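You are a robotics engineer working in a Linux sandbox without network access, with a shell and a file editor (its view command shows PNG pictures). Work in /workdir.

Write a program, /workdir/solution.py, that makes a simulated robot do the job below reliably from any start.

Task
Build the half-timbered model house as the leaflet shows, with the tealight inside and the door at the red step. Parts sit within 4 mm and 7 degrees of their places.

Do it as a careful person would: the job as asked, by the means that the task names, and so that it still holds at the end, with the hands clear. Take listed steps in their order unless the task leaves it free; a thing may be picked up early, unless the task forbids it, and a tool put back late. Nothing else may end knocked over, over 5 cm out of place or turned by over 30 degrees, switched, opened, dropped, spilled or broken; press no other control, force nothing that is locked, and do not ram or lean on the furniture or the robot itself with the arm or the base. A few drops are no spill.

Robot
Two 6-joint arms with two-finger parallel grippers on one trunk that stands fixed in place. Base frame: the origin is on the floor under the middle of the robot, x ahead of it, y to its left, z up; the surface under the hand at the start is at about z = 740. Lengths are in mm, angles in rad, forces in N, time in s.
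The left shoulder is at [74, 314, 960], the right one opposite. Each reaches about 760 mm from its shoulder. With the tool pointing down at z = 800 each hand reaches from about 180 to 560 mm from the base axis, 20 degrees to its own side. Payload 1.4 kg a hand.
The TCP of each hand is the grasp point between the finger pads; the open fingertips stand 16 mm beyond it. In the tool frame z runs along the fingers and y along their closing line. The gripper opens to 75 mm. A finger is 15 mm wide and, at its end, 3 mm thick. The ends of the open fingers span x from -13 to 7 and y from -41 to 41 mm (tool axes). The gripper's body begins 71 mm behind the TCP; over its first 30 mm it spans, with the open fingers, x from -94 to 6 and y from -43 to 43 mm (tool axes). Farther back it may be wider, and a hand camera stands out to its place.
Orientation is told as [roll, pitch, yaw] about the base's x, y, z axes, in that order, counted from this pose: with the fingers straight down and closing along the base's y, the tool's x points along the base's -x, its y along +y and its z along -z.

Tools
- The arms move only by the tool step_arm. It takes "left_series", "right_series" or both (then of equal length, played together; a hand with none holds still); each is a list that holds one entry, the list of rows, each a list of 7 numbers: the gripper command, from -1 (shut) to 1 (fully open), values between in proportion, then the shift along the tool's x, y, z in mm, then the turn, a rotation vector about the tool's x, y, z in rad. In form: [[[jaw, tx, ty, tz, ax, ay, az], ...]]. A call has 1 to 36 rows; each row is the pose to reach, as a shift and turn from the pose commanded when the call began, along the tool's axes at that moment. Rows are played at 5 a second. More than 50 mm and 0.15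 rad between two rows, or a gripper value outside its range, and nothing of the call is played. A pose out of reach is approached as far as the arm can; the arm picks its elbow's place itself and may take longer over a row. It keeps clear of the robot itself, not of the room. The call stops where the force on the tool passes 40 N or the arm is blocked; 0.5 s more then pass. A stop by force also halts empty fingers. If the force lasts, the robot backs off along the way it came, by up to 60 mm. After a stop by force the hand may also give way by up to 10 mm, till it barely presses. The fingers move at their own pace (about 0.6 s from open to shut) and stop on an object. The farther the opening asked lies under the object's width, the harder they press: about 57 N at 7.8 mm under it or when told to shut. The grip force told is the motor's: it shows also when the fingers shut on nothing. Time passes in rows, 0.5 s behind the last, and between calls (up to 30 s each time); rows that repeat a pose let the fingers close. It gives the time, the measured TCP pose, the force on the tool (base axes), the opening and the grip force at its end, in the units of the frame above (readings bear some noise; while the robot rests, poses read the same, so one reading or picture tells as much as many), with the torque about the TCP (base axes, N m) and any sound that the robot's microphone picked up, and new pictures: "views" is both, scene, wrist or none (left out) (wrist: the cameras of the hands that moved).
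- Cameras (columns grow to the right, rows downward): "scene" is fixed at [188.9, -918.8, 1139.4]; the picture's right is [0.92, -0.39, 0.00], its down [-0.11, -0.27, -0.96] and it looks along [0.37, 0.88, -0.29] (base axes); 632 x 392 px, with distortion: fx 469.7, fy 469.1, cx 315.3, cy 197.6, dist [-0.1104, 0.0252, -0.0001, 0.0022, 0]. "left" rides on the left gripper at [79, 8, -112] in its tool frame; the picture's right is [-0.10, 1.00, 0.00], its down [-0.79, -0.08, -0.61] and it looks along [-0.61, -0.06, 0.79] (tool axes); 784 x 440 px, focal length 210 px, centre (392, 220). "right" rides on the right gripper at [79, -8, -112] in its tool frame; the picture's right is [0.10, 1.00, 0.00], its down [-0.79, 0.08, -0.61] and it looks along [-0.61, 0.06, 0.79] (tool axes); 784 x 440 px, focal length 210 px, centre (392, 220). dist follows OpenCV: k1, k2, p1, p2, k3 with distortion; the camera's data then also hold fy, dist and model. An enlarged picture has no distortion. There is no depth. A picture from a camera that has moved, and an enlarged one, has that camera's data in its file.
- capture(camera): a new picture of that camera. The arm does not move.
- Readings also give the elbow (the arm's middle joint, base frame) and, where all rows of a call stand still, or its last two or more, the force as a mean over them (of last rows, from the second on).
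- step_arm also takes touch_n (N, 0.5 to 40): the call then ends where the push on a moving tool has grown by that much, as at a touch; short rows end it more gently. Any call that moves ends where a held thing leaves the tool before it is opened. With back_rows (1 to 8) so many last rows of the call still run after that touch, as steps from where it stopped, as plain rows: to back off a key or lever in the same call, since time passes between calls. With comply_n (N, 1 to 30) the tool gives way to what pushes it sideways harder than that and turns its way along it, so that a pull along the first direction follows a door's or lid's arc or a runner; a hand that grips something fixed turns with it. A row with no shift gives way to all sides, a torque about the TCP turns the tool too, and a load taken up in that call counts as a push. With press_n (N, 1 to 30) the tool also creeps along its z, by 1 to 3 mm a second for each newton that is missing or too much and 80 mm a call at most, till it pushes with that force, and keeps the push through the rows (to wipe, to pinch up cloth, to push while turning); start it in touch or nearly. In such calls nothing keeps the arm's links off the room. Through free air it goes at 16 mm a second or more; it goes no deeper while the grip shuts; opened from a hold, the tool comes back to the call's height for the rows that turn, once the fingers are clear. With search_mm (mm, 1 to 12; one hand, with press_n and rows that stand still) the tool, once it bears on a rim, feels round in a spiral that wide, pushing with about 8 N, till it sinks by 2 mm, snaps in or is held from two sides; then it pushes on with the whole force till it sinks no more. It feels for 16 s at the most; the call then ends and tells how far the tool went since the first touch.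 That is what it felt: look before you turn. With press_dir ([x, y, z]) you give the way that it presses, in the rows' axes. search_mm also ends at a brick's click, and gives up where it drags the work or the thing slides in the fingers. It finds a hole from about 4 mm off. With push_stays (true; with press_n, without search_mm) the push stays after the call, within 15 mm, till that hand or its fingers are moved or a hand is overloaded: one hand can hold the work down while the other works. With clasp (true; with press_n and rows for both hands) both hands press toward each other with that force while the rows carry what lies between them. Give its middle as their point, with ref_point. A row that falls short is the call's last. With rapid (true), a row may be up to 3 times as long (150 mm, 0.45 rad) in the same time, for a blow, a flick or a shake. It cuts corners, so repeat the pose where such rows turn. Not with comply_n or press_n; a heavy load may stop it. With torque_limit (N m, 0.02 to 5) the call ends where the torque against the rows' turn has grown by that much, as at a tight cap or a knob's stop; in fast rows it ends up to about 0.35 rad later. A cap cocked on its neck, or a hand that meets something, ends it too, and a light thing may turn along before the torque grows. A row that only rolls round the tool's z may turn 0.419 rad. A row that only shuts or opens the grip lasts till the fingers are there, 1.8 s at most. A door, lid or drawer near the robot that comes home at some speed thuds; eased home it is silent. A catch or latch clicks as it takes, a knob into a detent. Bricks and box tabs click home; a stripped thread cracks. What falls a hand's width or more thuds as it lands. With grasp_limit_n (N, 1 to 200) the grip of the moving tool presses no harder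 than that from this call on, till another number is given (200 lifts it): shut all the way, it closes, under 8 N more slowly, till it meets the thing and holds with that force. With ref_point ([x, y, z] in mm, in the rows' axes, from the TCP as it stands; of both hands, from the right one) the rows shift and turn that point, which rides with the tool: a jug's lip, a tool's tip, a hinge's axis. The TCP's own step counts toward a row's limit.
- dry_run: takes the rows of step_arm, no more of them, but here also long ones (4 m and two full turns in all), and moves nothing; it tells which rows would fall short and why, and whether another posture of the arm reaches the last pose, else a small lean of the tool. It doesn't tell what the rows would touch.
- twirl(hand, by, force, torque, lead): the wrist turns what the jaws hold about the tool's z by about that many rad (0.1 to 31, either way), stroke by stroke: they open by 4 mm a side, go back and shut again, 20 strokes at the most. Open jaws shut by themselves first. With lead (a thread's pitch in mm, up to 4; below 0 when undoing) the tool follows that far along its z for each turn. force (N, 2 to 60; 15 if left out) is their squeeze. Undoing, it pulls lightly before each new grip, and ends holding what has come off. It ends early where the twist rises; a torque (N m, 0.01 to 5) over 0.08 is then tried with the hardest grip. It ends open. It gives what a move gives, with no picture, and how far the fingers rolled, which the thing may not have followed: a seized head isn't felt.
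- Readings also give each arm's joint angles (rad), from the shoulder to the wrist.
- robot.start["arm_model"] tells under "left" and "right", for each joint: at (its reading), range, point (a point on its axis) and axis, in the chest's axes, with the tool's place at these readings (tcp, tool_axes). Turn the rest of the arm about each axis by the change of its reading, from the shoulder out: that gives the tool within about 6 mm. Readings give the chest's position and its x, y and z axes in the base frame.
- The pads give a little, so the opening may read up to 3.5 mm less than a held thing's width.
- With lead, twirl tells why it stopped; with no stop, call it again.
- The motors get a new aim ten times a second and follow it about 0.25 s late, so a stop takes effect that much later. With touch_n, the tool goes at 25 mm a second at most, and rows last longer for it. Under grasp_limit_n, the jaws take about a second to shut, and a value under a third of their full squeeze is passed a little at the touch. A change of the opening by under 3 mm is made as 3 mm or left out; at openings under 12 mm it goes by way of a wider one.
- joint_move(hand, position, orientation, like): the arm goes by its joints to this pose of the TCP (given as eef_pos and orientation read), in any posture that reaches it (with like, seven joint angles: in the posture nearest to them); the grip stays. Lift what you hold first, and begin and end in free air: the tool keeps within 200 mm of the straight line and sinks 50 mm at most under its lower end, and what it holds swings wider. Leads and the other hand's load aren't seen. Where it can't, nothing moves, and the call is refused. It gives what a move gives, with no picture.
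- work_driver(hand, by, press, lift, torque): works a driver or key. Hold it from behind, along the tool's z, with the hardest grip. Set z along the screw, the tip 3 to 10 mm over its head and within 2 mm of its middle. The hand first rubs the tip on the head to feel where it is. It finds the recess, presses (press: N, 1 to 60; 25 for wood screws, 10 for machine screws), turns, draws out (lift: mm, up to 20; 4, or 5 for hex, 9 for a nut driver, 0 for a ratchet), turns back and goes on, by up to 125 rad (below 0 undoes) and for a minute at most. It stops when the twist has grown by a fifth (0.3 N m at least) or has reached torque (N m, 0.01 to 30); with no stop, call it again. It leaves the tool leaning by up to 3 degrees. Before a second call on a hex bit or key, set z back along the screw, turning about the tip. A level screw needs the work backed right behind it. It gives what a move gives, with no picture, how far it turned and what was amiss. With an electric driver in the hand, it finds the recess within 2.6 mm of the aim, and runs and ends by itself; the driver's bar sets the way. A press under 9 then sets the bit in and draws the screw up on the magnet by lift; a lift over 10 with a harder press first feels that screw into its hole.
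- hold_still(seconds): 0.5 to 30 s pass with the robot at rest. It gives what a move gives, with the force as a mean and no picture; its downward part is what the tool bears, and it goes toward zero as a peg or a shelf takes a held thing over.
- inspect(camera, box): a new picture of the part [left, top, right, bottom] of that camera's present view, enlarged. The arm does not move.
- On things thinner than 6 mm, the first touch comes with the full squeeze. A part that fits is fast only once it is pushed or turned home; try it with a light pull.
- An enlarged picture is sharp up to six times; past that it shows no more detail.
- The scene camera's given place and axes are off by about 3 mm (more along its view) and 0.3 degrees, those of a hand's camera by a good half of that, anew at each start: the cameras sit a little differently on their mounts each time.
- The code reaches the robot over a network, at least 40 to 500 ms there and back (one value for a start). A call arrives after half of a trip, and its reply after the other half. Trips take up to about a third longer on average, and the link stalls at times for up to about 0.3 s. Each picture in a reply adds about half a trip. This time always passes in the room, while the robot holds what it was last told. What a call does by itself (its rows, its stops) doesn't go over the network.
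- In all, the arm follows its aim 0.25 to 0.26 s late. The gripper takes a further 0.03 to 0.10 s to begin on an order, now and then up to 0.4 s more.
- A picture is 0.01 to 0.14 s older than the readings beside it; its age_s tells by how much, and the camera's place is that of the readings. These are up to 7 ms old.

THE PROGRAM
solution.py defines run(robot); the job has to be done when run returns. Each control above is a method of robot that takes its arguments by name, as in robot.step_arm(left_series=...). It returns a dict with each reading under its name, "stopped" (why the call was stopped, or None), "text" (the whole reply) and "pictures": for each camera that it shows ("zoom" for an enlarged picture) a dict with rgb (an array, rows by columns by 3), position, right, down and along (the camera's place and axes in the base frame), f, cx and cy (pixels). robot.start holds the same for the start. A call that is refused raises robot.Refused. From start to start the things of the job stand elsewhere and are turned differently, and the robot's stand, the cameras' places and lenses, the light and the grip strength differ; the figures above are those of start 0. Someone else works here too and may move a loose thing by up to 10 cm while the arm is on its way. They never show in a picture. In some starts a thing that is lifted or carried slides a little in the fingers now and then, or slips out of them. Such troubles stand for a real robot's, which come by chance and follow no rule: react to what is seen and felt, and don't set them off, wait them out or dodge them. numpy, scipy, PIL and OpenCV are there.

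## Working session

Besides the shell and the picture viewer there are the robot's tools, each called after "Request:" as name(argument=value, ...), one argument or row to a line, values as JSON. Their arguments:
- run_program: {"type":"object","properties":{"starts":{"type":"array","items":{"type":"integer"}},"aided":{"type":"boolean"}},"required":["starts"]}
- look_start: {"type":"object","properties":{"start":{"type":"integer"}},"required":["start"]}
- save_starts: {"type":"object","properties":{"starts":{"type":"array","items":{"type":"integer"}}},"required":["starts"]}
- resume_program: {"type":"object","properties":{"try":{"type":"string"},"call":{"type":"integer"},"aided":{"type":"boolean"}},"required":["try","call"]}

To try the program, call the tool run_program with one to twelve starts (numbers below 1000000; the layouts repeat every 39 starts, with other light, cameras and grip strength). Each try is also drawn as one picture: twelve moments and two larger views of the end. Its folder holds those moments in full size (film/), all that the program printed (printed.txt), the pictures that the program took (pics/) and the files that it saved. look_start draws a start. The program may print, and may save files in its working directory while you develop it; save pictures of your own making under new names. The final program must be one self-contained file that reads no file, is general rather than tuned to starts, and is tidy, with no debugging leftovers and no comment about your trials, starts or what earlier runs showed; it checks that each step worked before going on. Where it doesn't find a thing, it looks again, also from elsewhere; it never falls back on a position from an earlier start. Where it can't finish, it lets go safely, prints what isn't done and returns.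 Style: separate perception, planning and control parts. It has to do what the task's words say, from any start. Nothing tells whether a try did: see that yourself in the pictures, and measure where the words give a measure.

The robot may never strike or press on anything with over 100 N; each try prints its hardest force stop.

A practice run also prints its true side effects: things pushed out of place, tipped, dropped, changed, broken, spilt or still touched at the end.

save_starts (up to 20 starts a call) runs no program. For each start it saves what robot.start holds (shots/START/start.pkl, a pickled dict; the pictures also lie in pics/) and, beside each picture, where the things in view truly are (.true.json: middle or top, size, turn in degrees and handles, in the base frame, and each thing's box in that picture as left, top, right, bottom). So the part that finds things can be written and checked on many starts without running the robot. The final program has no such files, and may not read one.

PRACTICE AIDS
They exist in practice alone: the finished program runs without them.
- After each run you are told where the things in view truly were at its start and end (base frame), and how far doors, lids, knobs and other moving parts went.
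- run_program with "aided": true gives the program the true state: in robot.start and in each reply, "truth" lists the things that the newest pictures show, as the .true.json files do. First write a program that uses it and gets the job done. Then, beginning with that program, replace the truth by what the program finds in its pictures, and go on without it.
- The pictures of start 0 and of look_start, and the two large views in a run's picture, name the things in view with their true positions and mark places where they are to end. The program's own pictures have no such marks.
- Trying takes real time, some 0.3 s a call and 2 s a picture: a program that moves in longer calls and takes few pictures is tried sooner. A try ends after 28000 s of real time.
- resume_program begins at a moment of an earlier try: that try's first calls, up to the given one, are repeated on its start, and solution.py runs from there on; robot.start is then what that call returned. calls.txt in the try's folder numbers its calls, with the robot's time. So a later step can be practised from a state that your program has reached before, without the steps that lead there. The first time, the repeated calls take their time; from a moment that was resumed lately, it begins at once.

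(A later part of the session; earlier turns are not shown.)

View /workdir/v/m.png

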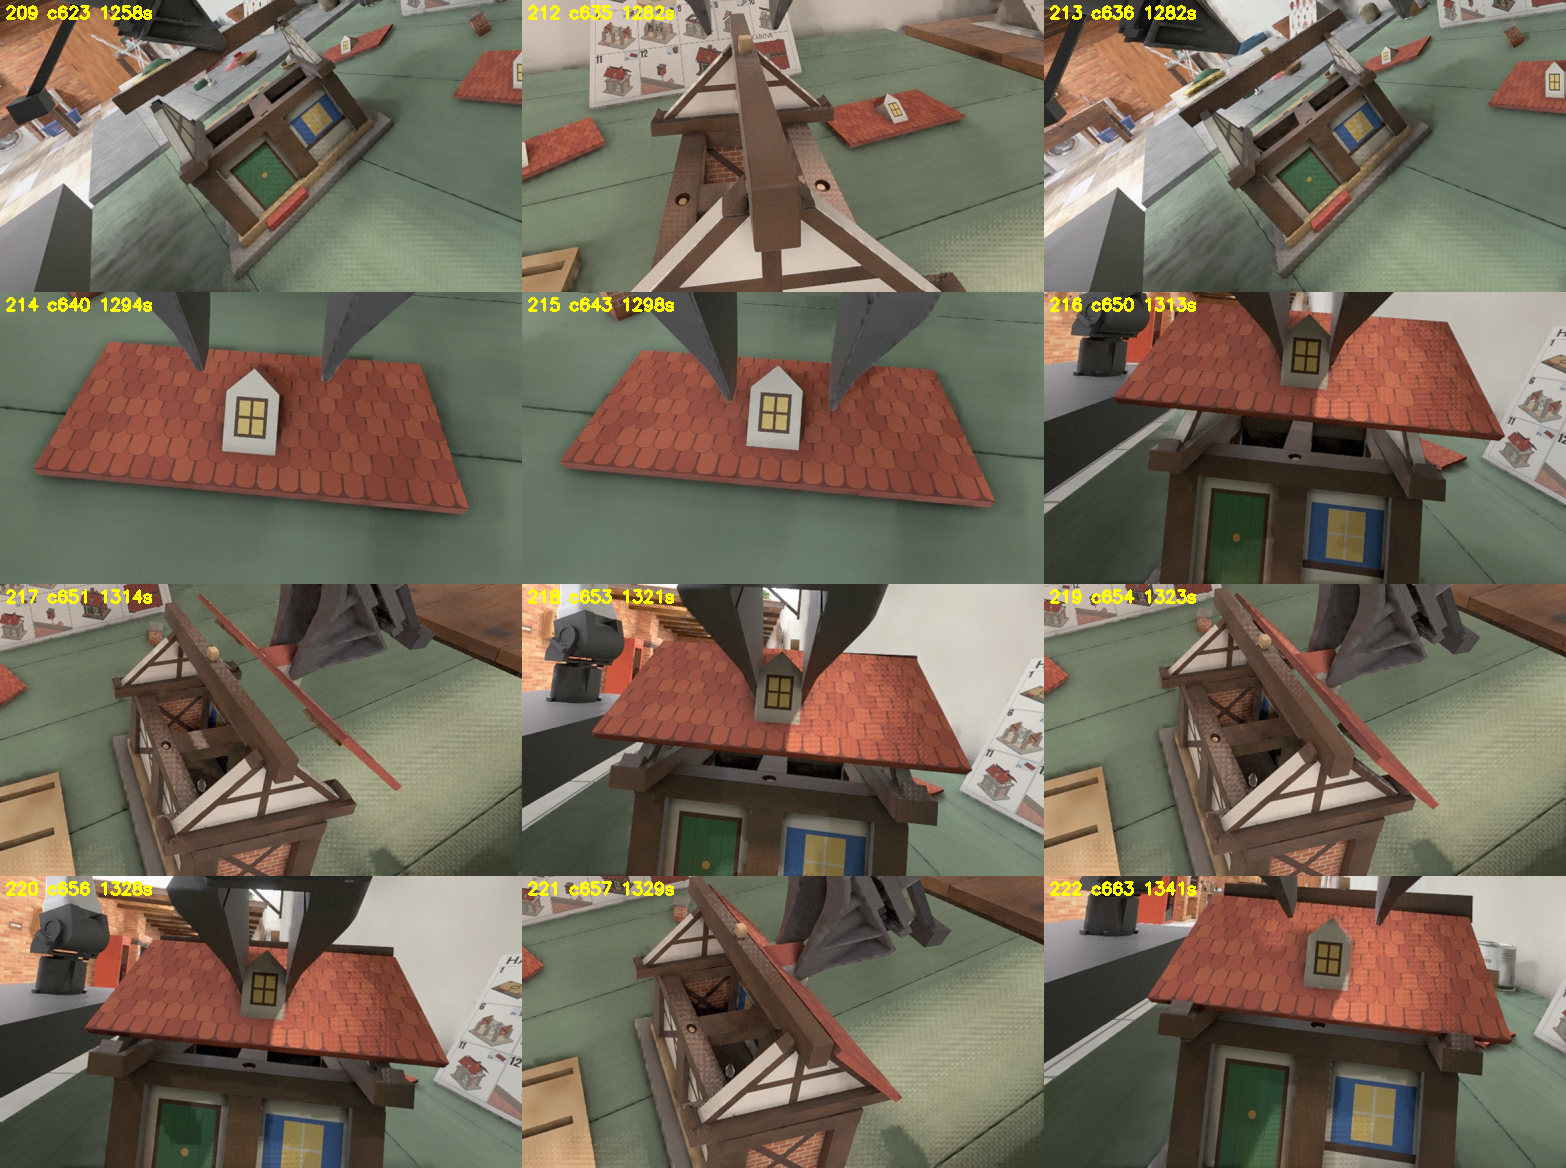

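```bash
cd /workdir && python3 dev/pics.py 031_start235 211 213 223 227 233 234; sed -n 619,700p runs/031_start235/calls.txt | awk '{printf "%s:%s:%s ", $1,$2,substr($4,1,4)}'
```

```text
619:1249.2:insp 620:1250.7:insp 621:1255.5:step 622:1255.8:insp 623:1257.5:insp 624:1261.9:step 625:1262.2:insp 626:1264.0:insp 627:1268.3:step 628:1270.5:step 629:1272.7:step 630:1274.9:step 631:1277.0:step 632:1278.3:step 633:1279.7:step 634:1281.7:step 635:1282.0:insp 636:1282.4:insp 637:1289.4:step 638:1292.2:step 639:1293.4:hold 640:1293.7:insp 641:1296.2:step 642:1297.4:hold 643:1297.8:insp 644:1300.7:step 645:1303.1:step 646:1304.5:step 647:1306.3:step 648:1310.3:step 649:1312.6:step 650:1312.9:insp 651:1314.5:insp 652:1320.8:step 653:1321.0:insp 654:1322.7:insp 655:1327.3:step 656:1327.6:insp 657:1329.2:insp 658:1333.8:step 659:1336.0:step 660:1337.2:step 661:1338.6:step 662:1340.3:step 663:1340.7:insp 664:1341.1:insp 665:1349.0:step 666:1352.6:step 667:1353.9:hold 668:1354.2:insp 669:1356.6:step 670:1357.9:hold 671:1358.2:insp 672:1361.2:step 673:1362.6:step 674:1364.5:step 675:1369.7:step 676:1374.0:step 677:1374.3:insp 678:1375.8:insp 679:1382.2:step 680:1382.5:insp 681:1384.1:insp 682:1389.0:step 683:1391.2:step 684:1393.4:step 685:1394.6:step 686:1396.0:step 687:1397.7:step 688:1398.0:insp 689:1398.4:insp 690:1407.0:step 691:1411.7:step 692:1412.9:hold 693:1413.2:insp 694:1415.4:step 695:1416.7:hold 696:1417.0:insp 697:1420.0:step 698:1422.4:step 699:1424.3:step 700:1426.1:step 
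```

View /workdir/v/m.png

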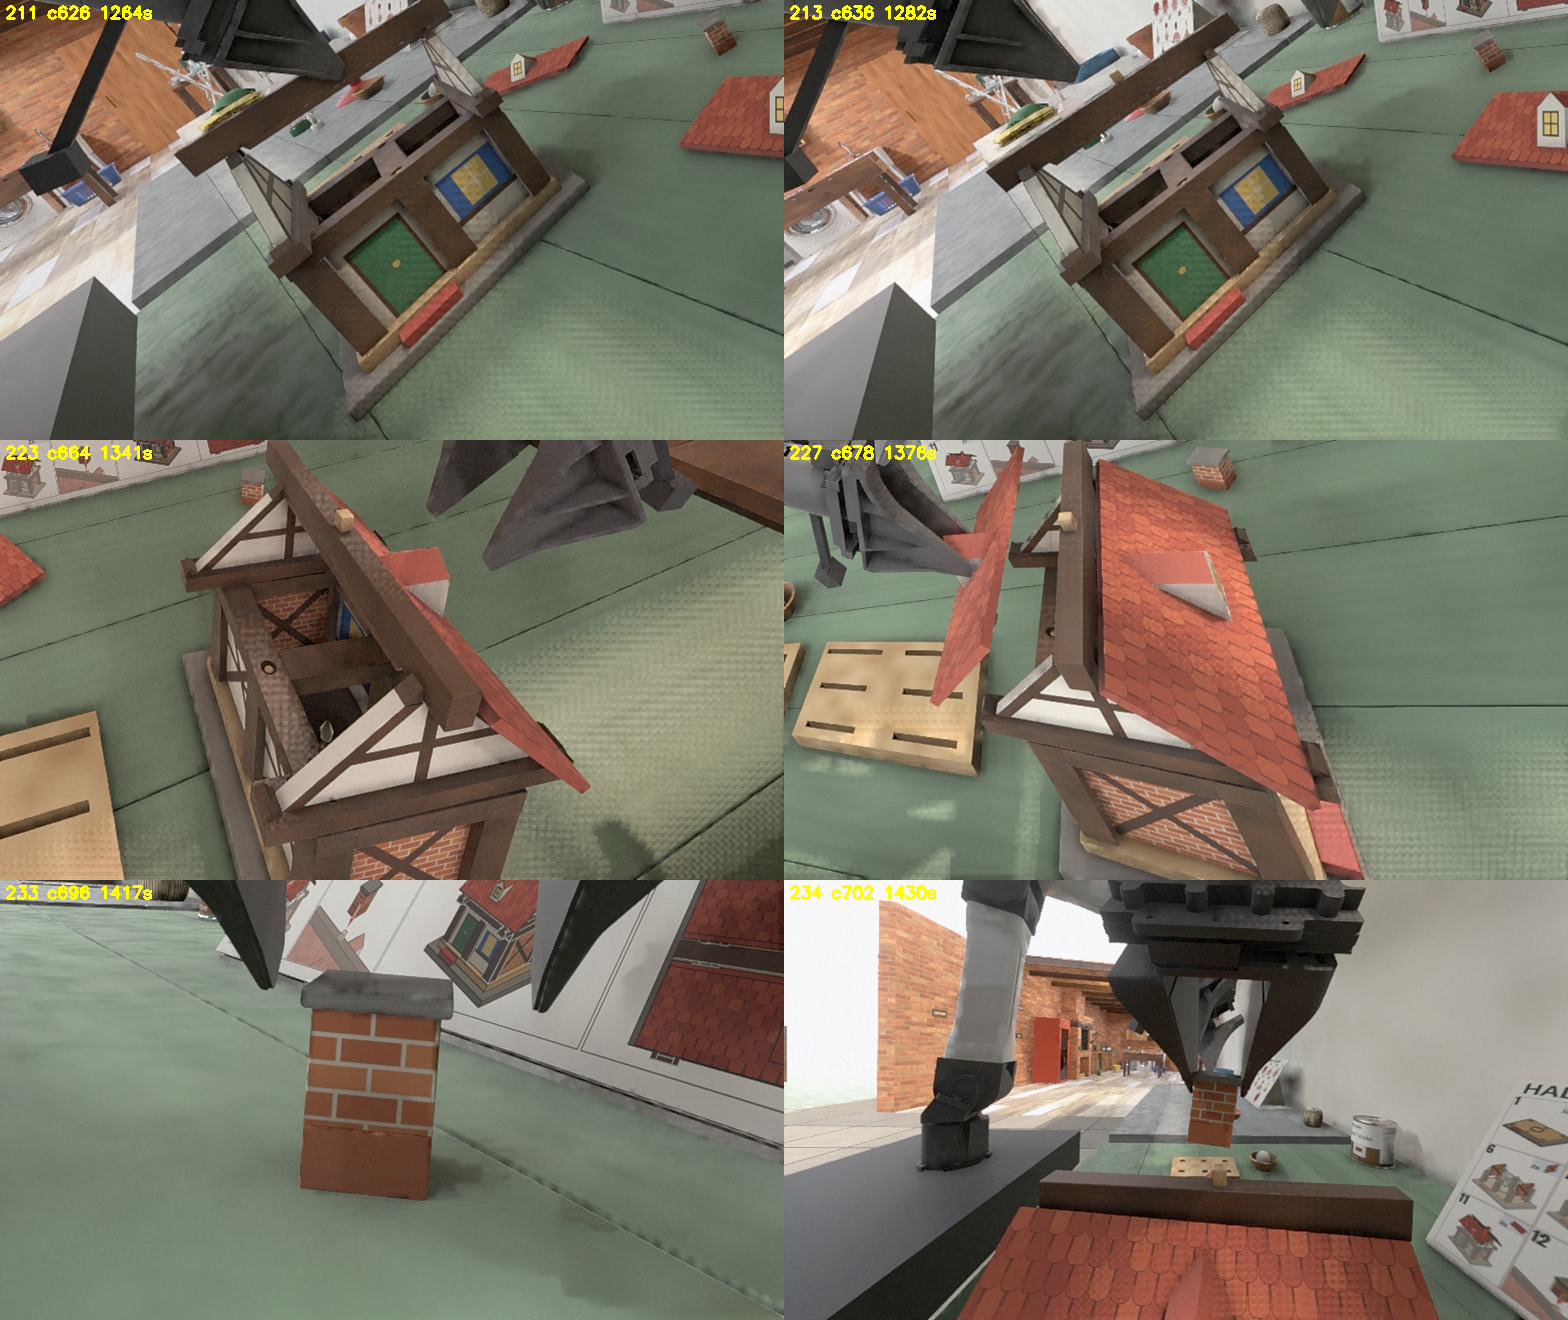

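```bash
cd /workdir && python3 dev/pics.py 031_start244 -l 0 400 | tail -42 | cut -c1-70; tail -22 runs/031_start244/calls.txt | awk '{printf "%s:%s:%s ", $1,$2,substr($4,1,4)}'
```

```text
211 729_zoom.png c671 1263.0 [ 276.  434. 1029.] z2.7
212 731_zoom.png c673 1267.5 [ 373. -244.  954.] z1.9
213 732_zoom.png c674 1269.0 [ 276.  434. 1029.] z2.8
214 739_zoom.png c681 1282.0 [ 359. -274.  987.] z2.1
215 740_zoom.png c682 1282.3 [ 276.  434. 1029.] z2.6
216 744_zoom.png c686 1292.5 [ 574. -194.  844.] z2.2
217 750_zoom.png c691 1302.9 [598. -66. 945.] z1.4
218 753_zoom.png c694 1306.6 [593. -50. 909.] z1.2
219 760_zoom.png c701 1324.6 [ 381.  -99. 1110.] z1.2
220 761_zoom.png c702 1326.0 [ 276.  433. 1030.] z2.4
221 763_zoom.png c704 1331.2 [ 380.  -97. 1091.] z1.2
222 764_zoom.png c705 1332.6 [ 276.  433. 1030.] z2.6
223 766_zoom.png c707 1337.1 [ 380.  -98. 1087.] z1.2
224 767_zoom.png c708 1338.3 [ 276.  433. 1030.] z2.6
225 769_zoom.png c710 1342.8 [ 379.  -99. 1088.] z1.2
226 770_zoom.png c711 1344.2 [ 276.  433. 1030.] z2.6
227 772_zoom.png c713 1348.9 [ 380.  -98. 1085.] z1.2
228 773_zoom.png c714 1350.2 [ 276.  433. 1030.] z2.6
229 783_zoom.png c723 1367.8 [ 360.  -90. 1121.] z1.6
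230 784_zoom.png c724 1368.1 [ 276.  433. 1030.] z2.5
231 788_zoom.png c728 1383.3 [ 515. -169.  817.] z1.4
232 791_zoom.png c731 1387.0 [ 512. -170.  775.] z1.4
233 797_zoom.png c737 1400.7 [ 356. -111. 1044.] z1.6
234 798_zoom.png c738 1402.2 [ 276.  433. 1030.] z2.4
235 800_zoom.png c740 1408.0 [ 352. -123. 1029.] z1.3
236 801_zoom.png c741 1409.7 [ 276.  433. 1030.] z2.5
237 808_zoom.png c748 1422.8 [ 345. -139. 1057.] z2.1
238 809_zoom.png c749 1423.1 [ 276.  433. 1030.] z2.6
239 814_zoom.png c753 1442.1 [656. 244. 898.] z1.8
240 817_zoom.png c756 1445.7 [670. 240. 874.] z1.6
241 824_zoom.png c763 1456.6 [572. 274. 886.] z1.7
242 828_zoom.png c767 1466.2 [626. 254. 922.] z1.8
243 831_zoom.png c770 1469.8 [633. 253. 894.] z1.6
244 839_zoom.png c778 1482.8 [548. 219. 914.] z1.7
245 842_zoom.png c781 1489.8 [579. 278. 851.] z1.7
246 845_zoom.png c784 1493.3 [576. 278. 814.] z1.6
247 852_zoom.png c791 1508.1 [535. 329. 828.] z1.7
248 862_zoom.png c800 1528.2 [561. 514. 933.] z2.6
249 865_zoom.png c803 1531.7 [560. 518. 906.] z2.2
250 871_zoom.png c809 1544.8 [181. 160. 914.] z2.4
251 880_zoom.png c818 1563.3 [167. 143. 934.] z2.5
252 883_zoom.png c821 1567.0 [168. 146. 902.] z2.1
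803:1531.7:insp 804:1534.6:step 805:1536.9:step 806:1538.4:step 807:1539.9:step 808:1544.6:step 809:1544.8:insp 810:1547.7:step 811:1550.0:step 812:1551.1:step 813:1552.4:step 814:1554.1:step 815:1557.3:step 816:1561.9:step 817:1563.1:hold 818:1563.3:insp 819:1565.6:step 820:1566.8:hold 821:1567.0:insp 822:1569.9:step 823:1571.4:step 824:1573.1:step 
```

View /workdir/runs/031_start244/film.png

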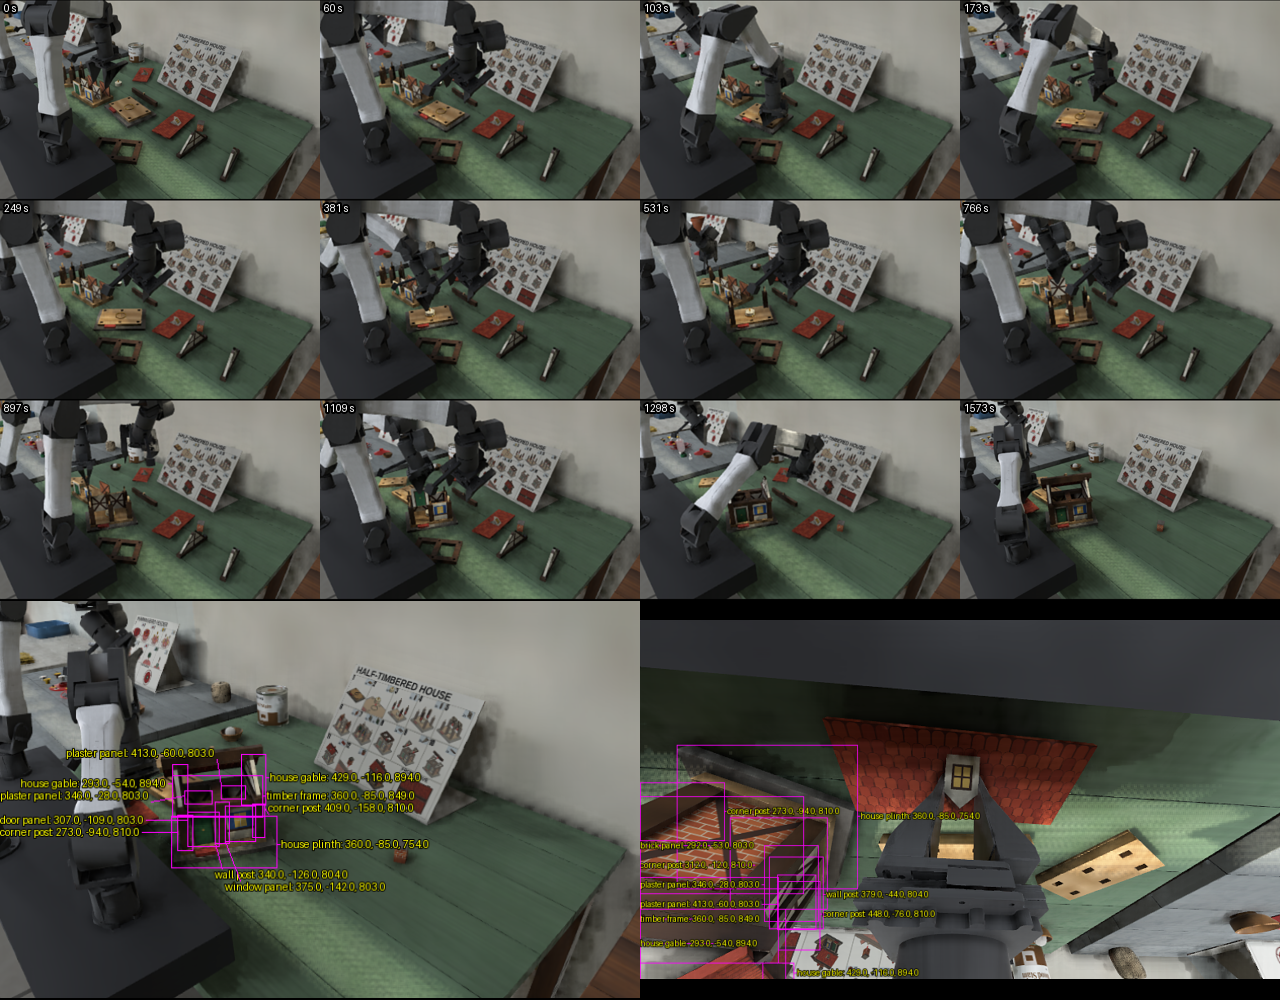

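```bash
cd /workdir && wc -l src/*.py && cat src/50_room.py
```

```text
    17 src/00_head.py
   268 src/10_geometry.py
   262 src/20_parts.py
   106 src/25_arm.py
   217 src/30_vision.py
   157 src/35_search.py
   238 src/40_world.py
   218 src/45_sight.py
    70 src/47_ground.py
   172 src/50_room.py
   444 src/55_plan.py
   267 src/56_shove.py
   124 src/57_site.py
    61 src/58_move.py
   183 src/60_control.py
    78 src/65_crew.py
   224 src/68_lookout.py
   249 src/70_skills.py
   132 src/80_job.py
  3487 total
# ======================================================================
# Planning: keeping clear of things
# ======================================================================

TRAVEL_GAP = 15.0
SPARE_GAP = 22.0  # on top of that, where it costs no long detour
LINK_GAP = 55.0
NEAR = 10.0  # clearances beyond this are all as good
PILLAR = Shape([prism(circle(65, sides=8), -110, 130, HAND)])
STAND_BERTH = Shape([block(*np.c_[STAND.low - 18, STAND.high + 18].ravel(), HAND)])
HAND_BERTH = Shape([block(-135, 140, -85, 85, -180, 55, HAND)])  # what each arm leaves to the other
FINGER_BERTHS = {sign: finger_shape(sign, 20.0) for sign in (-1, 1)}
LINK_BERTH = Shape([prism(circle(88, sides=8), -88, 88, HAND)])
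JOINT_WEIGHTS = np.array([450.0, 450.0, 350.0, 250.0, 200.0, 150.0])  # mm of travel for one rad


def raise_to_top(heights, shape, place):
    """Raises a height map to the top of a shape."""
    for solid in shape.solids:
        corners = apply(place, solid.corners)
        (i0, j0), (i1, j1) = cells_of(corners.min(0) - CELL), cells_of(corners.max(0) + CELL) + 1
        normals = solid.planes[:, :3] @ place[:3, :3].T
        offsets = solid.planes[:, 3] + normals @ place[:3, 3] + 0.55 * CELL * np.hypot(*normals[:, :2].T)
        rise = np.where(np.abs(normals[:, 2]) < 1e-6, 1e-6, normals[:, 2])
        levels = (offsets - MAP_POINTS[i0:i1, j0:j1] @ normals[:, :2].T) / rise
        top = levels[..., rise > 0].min(-1, initial=corners[:, 2].max())
        bottom = levels[..., rise < 0].max(-1, initial=corners[:, 2].min())
        heights[i0:i1, j0:j1] = np.maximum(heights[i0:i1, j0:j1], np.where(top >= bottom, top, 0))


def probe_depth(probing, probed, places):
    """How near the edges of one shape, at these poses in another's frame, come to that other."""
    points = apply(places, probing.probes).reshape(-1, 3)
    points = points[((points > probed.low - NEAR) & (points < probed.high + NEAR)).all(1)]
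    return probed.depths(points).min() if len(points) else NEAR


def clearance(movers, tools, bodies, enough=0.0):
    """How near shapes that ride on the tool come to the bodies, over these poses of the tool; exact down to enough."""
    least = NEAR
    for shape, inner in movers:
        places = tools @ inner
        corners = apply(places, shape.corners)
        low, high = corners.min((0, 1)) - NEAR, corners.max((0, 1)) + NEAR
        for body in bodies:
            if (body.low < high).all() and (body.high > low).all():
                within = body.back @ places
                least = min(least, probe_depth(shape, body.shape, within), probe_depth(body.shape, shape, inverse(within)))
                if least < enough:
                    return least
    return least


def cover_of(movers):
    return np.vstack([apply(inner, shape.cover) for shape, inner in movers])


class Body:
    """A shape that stands still."""

    def __init__(self, shape, place):
        self.shape, self.place, self.back = shape, place, inverse(place)
        corners = apply(place, shape.corners)
        self.low, self.high = corners.min(0), corners.max(0)


class Room:
    """What one arm has to keep clear of: exactly near things, and by height maps on the way.

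    In a tight spot, the usual clearances near things are cut by an allowance.
    """

    def __init__(self, hand, floor, bodies, heights=None, allowance=0.0):
        self.hand, self.floor, self.bodies, self.allowance = hand, floor, bodies, allowance
        self.heights = floor.copy() if heights is None else heights
        for body in bodies if heights is None else ():
            raise_to_top(self.heights, body.shape, body.place)

    def including(self, body):
        heights = self.heights.copy()
        raise_to_top(heights, body.shape, body.place)
        return Room(self.hand, self.floor, self.bodies + [body], heights, self.allowance)

    def tightness(self, distance, least):
        return np.inf if distance < least - self.allowance else 1.5 * max(0.0, 1 - distance / NEAR) ** 2

    def hand_ceiling(self):
        heights = self.heights.copy()
        raise_to_top(heights, PILLAR, pose(arm_base(self.hand.side)))
        return cv2.dilate(heights, disc(TRAVEL_GAP)) + TRAVEL_GAP

    def link_ceiling(self):
        return cv2.dilate(self.heights, disc(LINK_GAP)) + LINK_GAP

    def link_headroom(self, points):
        balls = link_balls(points)
        return (balls[..., 2] - look_up(self.link_ceiling, balls)).min(-1)

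    def headroom(self, q, cover):
        """How far the arm, and these points on its tool, stay from what travel has to clear."""
        points, _, tools = chain(q, self.hand.side)
        moved = apply(tools, cover)
        return np.min([(moved[..., 2] - look_up(self.hand_ceiling, moved)).min(-1), self.link_headroom(points), wrist_room(q)], 0)

    def floor_clearance(self, movers, tools):
        moved = apply(tools, cover_of(movers))
        corners = apply(tools, np.vstack([apply(inner, shape.corners) for shape, inner in movers]))
        return min((moved[..., 2] - look_up(self.floor, moved)).min(), corners[..., 2].min() - TABLE_Z)

    def way_to_free_air(self, tool, guided, direction, cover, least):
        """Offsets that lead the tool by a guided shift, and then along a direction, into free air."""
        first = np.linspace(0, 1, 2 + int(np.linalg.norm(guided) / 15))[:, None] * guided
        offsets = np.vstack([first, guided + np.arange(6, 220, 6)[:, None] * direction])
        q = joints_for(shifted(tool, offsets), self.hand.side)
        within = np.cumprod(joint_room(self.hand.reading_for(q)) > 0).sum()
        earliest = len(first) - 1 + int(np.ceil(least / 6))
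        if within <= earliest:
            return None
        free = np.flatnonzero(self.headroom(q[earliest:within], cover) >= 0)
        if not len(free) or self.link_headroom(chain(q[0], self.hand.side)[0]) < -8:
            return None
        return offsets[:earliest + free[0] + 1], len(first) - 1

    def stopovers(self, start, goal, rng):
        """Postures through which a route may lead: some over each of its ends, and some at random."""
        side, nodes = self.hand.side, []
        for end in (start, goal):
            tool = forward(end, side)
            outward = unit((tool[:3, 3] - arm_base(side)) * (1, 1, 0))
            offsets = [UP * rise + outward * reach for rise in (40, 90, 150, 220) for reach in (0, -0.7 * rise, 0.5 * rise)]
            nodes += list(joints_for(shifted(tool, offsets), side)) + list(end - np.outer((0.12, 0.3, 0.5), np.eye(6)[1]))
        shares = np.clip(rng.uniform(-0.4, 1.4, (120, 1)), 0, 1)
        jitter = rng.normal(size=(120, 6)) * [0.15, 0.2, 0.3, 0.3, 0.15, 0.2] + [0, -0.45, 0.1, 0.05, 0, 0]
        nodes = np.vstack([nodes, start + shares * (goal - start) + jitter * rng.uniform(0.4, 1.5, (120, 1))])
        return np.clip(nodes, JOINT_LOW + 0.1, JOINT_HIGH - 0.1)

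    def route(self, start, goal, cover, rng):
        """Corners of a path in joint angles, and how deep it dips below the travel clearance."""
        ends = np.array([start, goal])
        allowance = np.minimum(self.headroom(ends, cover), 0)

        def dips(a, b):
            """How far a straight piece lies under the clearance that it needs, and under the one it should have."""
            for spacing in (45, 12):
                q = np.linspace(a, b, int(np.linalg.norm((b - a) * JOINT_WEIGHTS) / spacing) + 3)
                from_ends = np.linalg.norm((q[:, None] - ends) * JOINT_WEIGHTS, axis=2)
                wanted = [np.where(from_ends < 50, allowance, 0).min(1) - 1, np.minimum(0.2 * from_ends.min(1) - 6, SPARE_GAP)]
                lack = np.maximum(wanted - self.headroom(q, cover), 0).max(1)
                if lack[0] > 0:
                    break
            return lack

        if dips(start, goal).max() < 3:
            return [start, goal], 0.0
        nodes = self.stopovers(start, goal, rng)
        nodes = np.vstack([ends, nodes[self.headroom(nodes, cover) > 8][:60]])
        lengths = np.linalg.norm((nodes[:, None] - nodes) * JOINT_WEIGHTS, axis=2) + 30
        known = {}
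        while True:
            previous = dijkstra(lengths, indices=1, return_predecessors=True)[1]
            path = [0]
            while path[-1] != 1:
                path.append(previous[path[-1]])
            edges = [tuple(sorted(edge)) for edge in zip(path, path[1:])]
            fresh = [edge for edge in edges if edge not in known]
            if not fresh:
                return list(nodes[path]), max(known[edge][0] for edge in edges)
            for i, j in fresh:
                known[i, j] = dips(nodes[i], nodes[j])
                lengths[i, j] = lengths[j, i] = lengths[i, j] + known[i, j] @ (400, 8)
```

```bash
cd /workdir && cat src/65_crew.py src/80_job.py
```

```text
# ======================================================================
# Control: both arms, and their ways through free air
# ======================================================================


class Crew:
    def __init__(self, robot):
        self.world = world = World()
        self.arms = {hand: Arm(robot, world, hand) for hand in map(world.add_hand, ("left", "right"))}
        self.cameras = {hand: Camera(arm) for hand, arm in self.arms.items()}
        self.planner, self.rng = Planner(world), np.random.default_rng(1)

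    def held(self, hand):
        return next(iter(self.world.riders(hand)), None)

    def cover(self, hand, opening=None):
        """Points that stand for the hand and what it holds."""
        movers = hand_bodies(hand.opening) + ([] if opening is None else hand_bodies(opening)[:2])
        return cover_of(movers + [(thing.kind.hull, thing.place) for thing in self.world.riders(hand)])

    def go_to(self, hand, joints, opening=None):
        room = self.planner.room(hand, other_joints=[self.world.other(hand).joints])
        corners, dip = room.route(hand.joints, joints, self.cover(hand, opening), self.rng)
        if dip > TRAVEL_GAP / 2:
            raise Trouble(f"the {hand.name} arm has no clear way")
        self.arms[hand].travel(corners, opening)

    def step_aside(self, hand):
        """Sends a hand to where it waits and watches."""
        if np.abs(hand.joints - self.planner.waiting[hand]).max() > 0.1:
            self.go_to(hand, self.planner.waiting[hand], None if self.held(hand) else FULL_OPENING)

    def make_way_for(self, hand):
        """Has the other hand step aside; if this one is in its way, this one goes first."""
        try:
            self.step_aside(self.world.other(hand))
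        except Trouble:
            self.step_aside(hand)
            self.step_aside(self.world.other(hand))

    def post_watcher(self, hand, thing, setting):
        """Has the other hand look at a held part's goal from the side that this hand's camera can't see."""
        watcher, goal = self.world.other(hand), setting.goal
        tool = goal.pose @ inverse(thing.place)
        postures = [hand.joints] + [joints_for(each, hand.side) for each in (tool, shifted(tool, setting.retreat.corners[-1]))]
        room = self.planner.room(watcher, other_joints=postures)
        screens = [Body(each.kind.hull, each.pose) for each in self.world.riders(goal.support)]
        screens += [Body(shape, shifted(tool, goal.depth * goal.way_out) @ inner) for shape, inner in hand_bodies(hand.opening)[2:]]
        points = apply(shifted(goal.pose, (goal.depth + ENTRY_GAP) * goal.way_out), self.rng.choice(thing.kind.hull.cover, 10))
        joints = watching_joints(room, points, tool[:3, 1], screens, self.rng)
        if joints is not None:
            with contextlib.suppress(Trouble):
                self.go_to(watcher, joints)

    def choose_waiting(self, house):
        for hand in self.world.hands:
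            joints = waiting_joints(self.planner.room(hand), house, np.random.default_rng(0))
            self.planner.waiting[hand] = self.planner.waiting[hand] if joints is None else joints

    @staticmethod
    @contextlib.contextmanager
    def noting_snags(hand, tool):
        """After trouble with a pose of the tool, plans prefer other poses."""
        try:
            yield
        except Trouble:
            hand.snags.append(tool)
            raise

    @contextlib.contextmanager
    def way_out(self, hand, *tools):
        """On trouble in close quarters, the hand backs out through these poses."""
        try:
            yield
        except Trouble:
            with contextlib.suppress(Trouble):
                self.arms[hand].glide(*tools)
            raise
# ======================================================================
# The job: the leaflet's steps in their order, and what to do when one goes wrong
# ======================================================================

MOST_SITE_STEPS, MOST_STROKES = 16, 8
MOST_STEPS, MOST_SETBACKS = 30, 10  # for one part


class Job:
    def __init__(self, robot):
        self.crew = Crew(robot)
        self.world, self.planner = self.crew.world, self.crew.planner
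        self.lookout = Lookout(self.crew)
        self.builder = Builder(self.crew, self.lookout)
        self.plinth, self.setbacks = self.world.things[0], 0
        self.goals = [(kind, Goal(self.plinth, place, kind.depth, True)) for step in LEAFLET for kind, place in step]

    def open_goals(self):
        filled = [(thing.kind, thing.seat.place) for thing in self.world.things if thing.built]
        return [(kind, goal) for kind, goal in self.goals
                if not any(other is kind and gap(place, goal.place)[0] < 1 for other, place in filled)]

    def attempt(self, step, *arguments):
        """Does a step; after trouble, finds out where things are."""
        lost = None
        try:
            return step(*arguments)
        except Trouble as trouble:
            print(f"Setback: {trouble}.")
            self.setbacks += 1
            if isinstance(trouble, Missing):
                lost = trouble.thing
        for hand in self.world.hands:
            if (held := self.crew.held(hand)) and not self.builder.has_grip(hand):
                lost = held
            elif held is lost:
                lost = None
        return lost and self.attempt(self.lookout.search, lost)

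    def take(self, thing, taking):
        with self.crew.noting_snags(taking.hand, thing.pose @ taking.station):
            self.builder.take(thing, taking)

    def set_down(self, thing, setting):
        with self.crew.noting_snags(setting.hand, setting.goal.pose @ setting.grip):
            self.builder.set_down(thing, setting)

    def carry_out(self, move):
        if isinstance(move, Shove):
            self.builder.shove(move)
        elif isinstance(move, Raking):
            self.take(move.post, move.taking)
            for _ in range(MOST_STROKES):
                if not (shove := plan_fetch(self.planner, move.thing, Pusher(move.taking.hand, move.post.kind, move.post.place))):
                    break
                self.builder.shove(shove)
                self.builder.check_grip(move.taking.hand)
        elif isinstance(move, Handing):
            self.take(move.thing, move.picking)
            with self.crew.noting_snags(move.hand, move.held_out @ inverse(move.picking.grip) @ move.grip):
                self.builder.pass_on(move.thing, move)
        else:
            self.take(move.thing, move.taking)
            self.set_down(move.thing, move.setting)

    def put_away(self, goals=()):
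        """Sets down a part that is still in a hand: at one of the goals, or else on a rest. Tells whether there was one."""
        for hand in self.world.hands:
            if thing := self.crew.held(hand):
                standing = self.planner.standing()
                choices = [[each for kind, goal in goals if kind is thing.kind for each in goal.variants(kind)],
                           self.planner.rests_for(thing, standing),
                           *(self.planner.table_rests(thing.kind, standing, turn) for turn in (*thing.kind.falls, np.eye(3), thing.pose[:3, :3]))]
                settings = (self.planner.setting_for(hand, thing, each) for each in choices[np.clip(thing.fumbles - 2, 0, 2):])
                if not (setting := next(filter(None, settings), None)):
                    raise Trouble(f"there is no way to set the {thing.kind.name} down")
                self.set_down(thing, setting)
                return True
        return False

    def bring_plinth_nearer(self):
        """Does the next move toward a site where the arms reach the whole house; tells whether it is there."""
        if not self.plinth.known:
            raise Missing(self.plinth)
        if self.put_away():
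            return False
        move, site = plan_site(self.planner, self.plinth)
        self.crew.choose_waiting(site)
        if move:
            self.carry_out(move)
        return move is None

    def advance(self, kind, goals):
        """Does the next move toward having a part of this kind built in."""
        if self.put_away([(kind, goal) for goal in goals]):
            return
        things = [thing for thing in self.world.things if thing.kind is kind and not thing.built]
        for thing in [self.plinth] + things:
            if not thing.known:
                raise Missing(base_of(thing))
        if not (move := plan_move(self.planner, things, goals)):
            raise Trouble(f"there is no way to build the {kind.name} in")
        self.carry_out(move)

    def build(self):
        for _ in range(MOST_SITE_STEPS):
            if self.attempt(self.bring_plinth_nearer):
                break
        steps, least = 0, np.inf
        while left := self.open_goals():
            if len(left) < least:
                steps, self.setbacks, least = 0, 0, len(left)
            if steps >= MOST_STEPS or self.setbacks >= MOST_SETBACKS:
                break
            kind, steps = left[0][0], steps + 1
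            self.attempt(self.advance, kind, [goal for each, goal in left if each is kind])

    def finish(self):
        for _ in range(4):
            self.attempt(self.put_away)
        for hand in self.world.hands * 2:
            self.attempt(self.crew.step_aside, hand)
        left = self.open_goals()
        print("Not built in: " + ", ".join(kind.name for kind, _ in left) + "." if left else "The house is built.")


def run(robot):
    cv2.setNumThreads(1)
    job = Job(robot)
    job.lookout.survey()
    job.build()
    job.finish()
```

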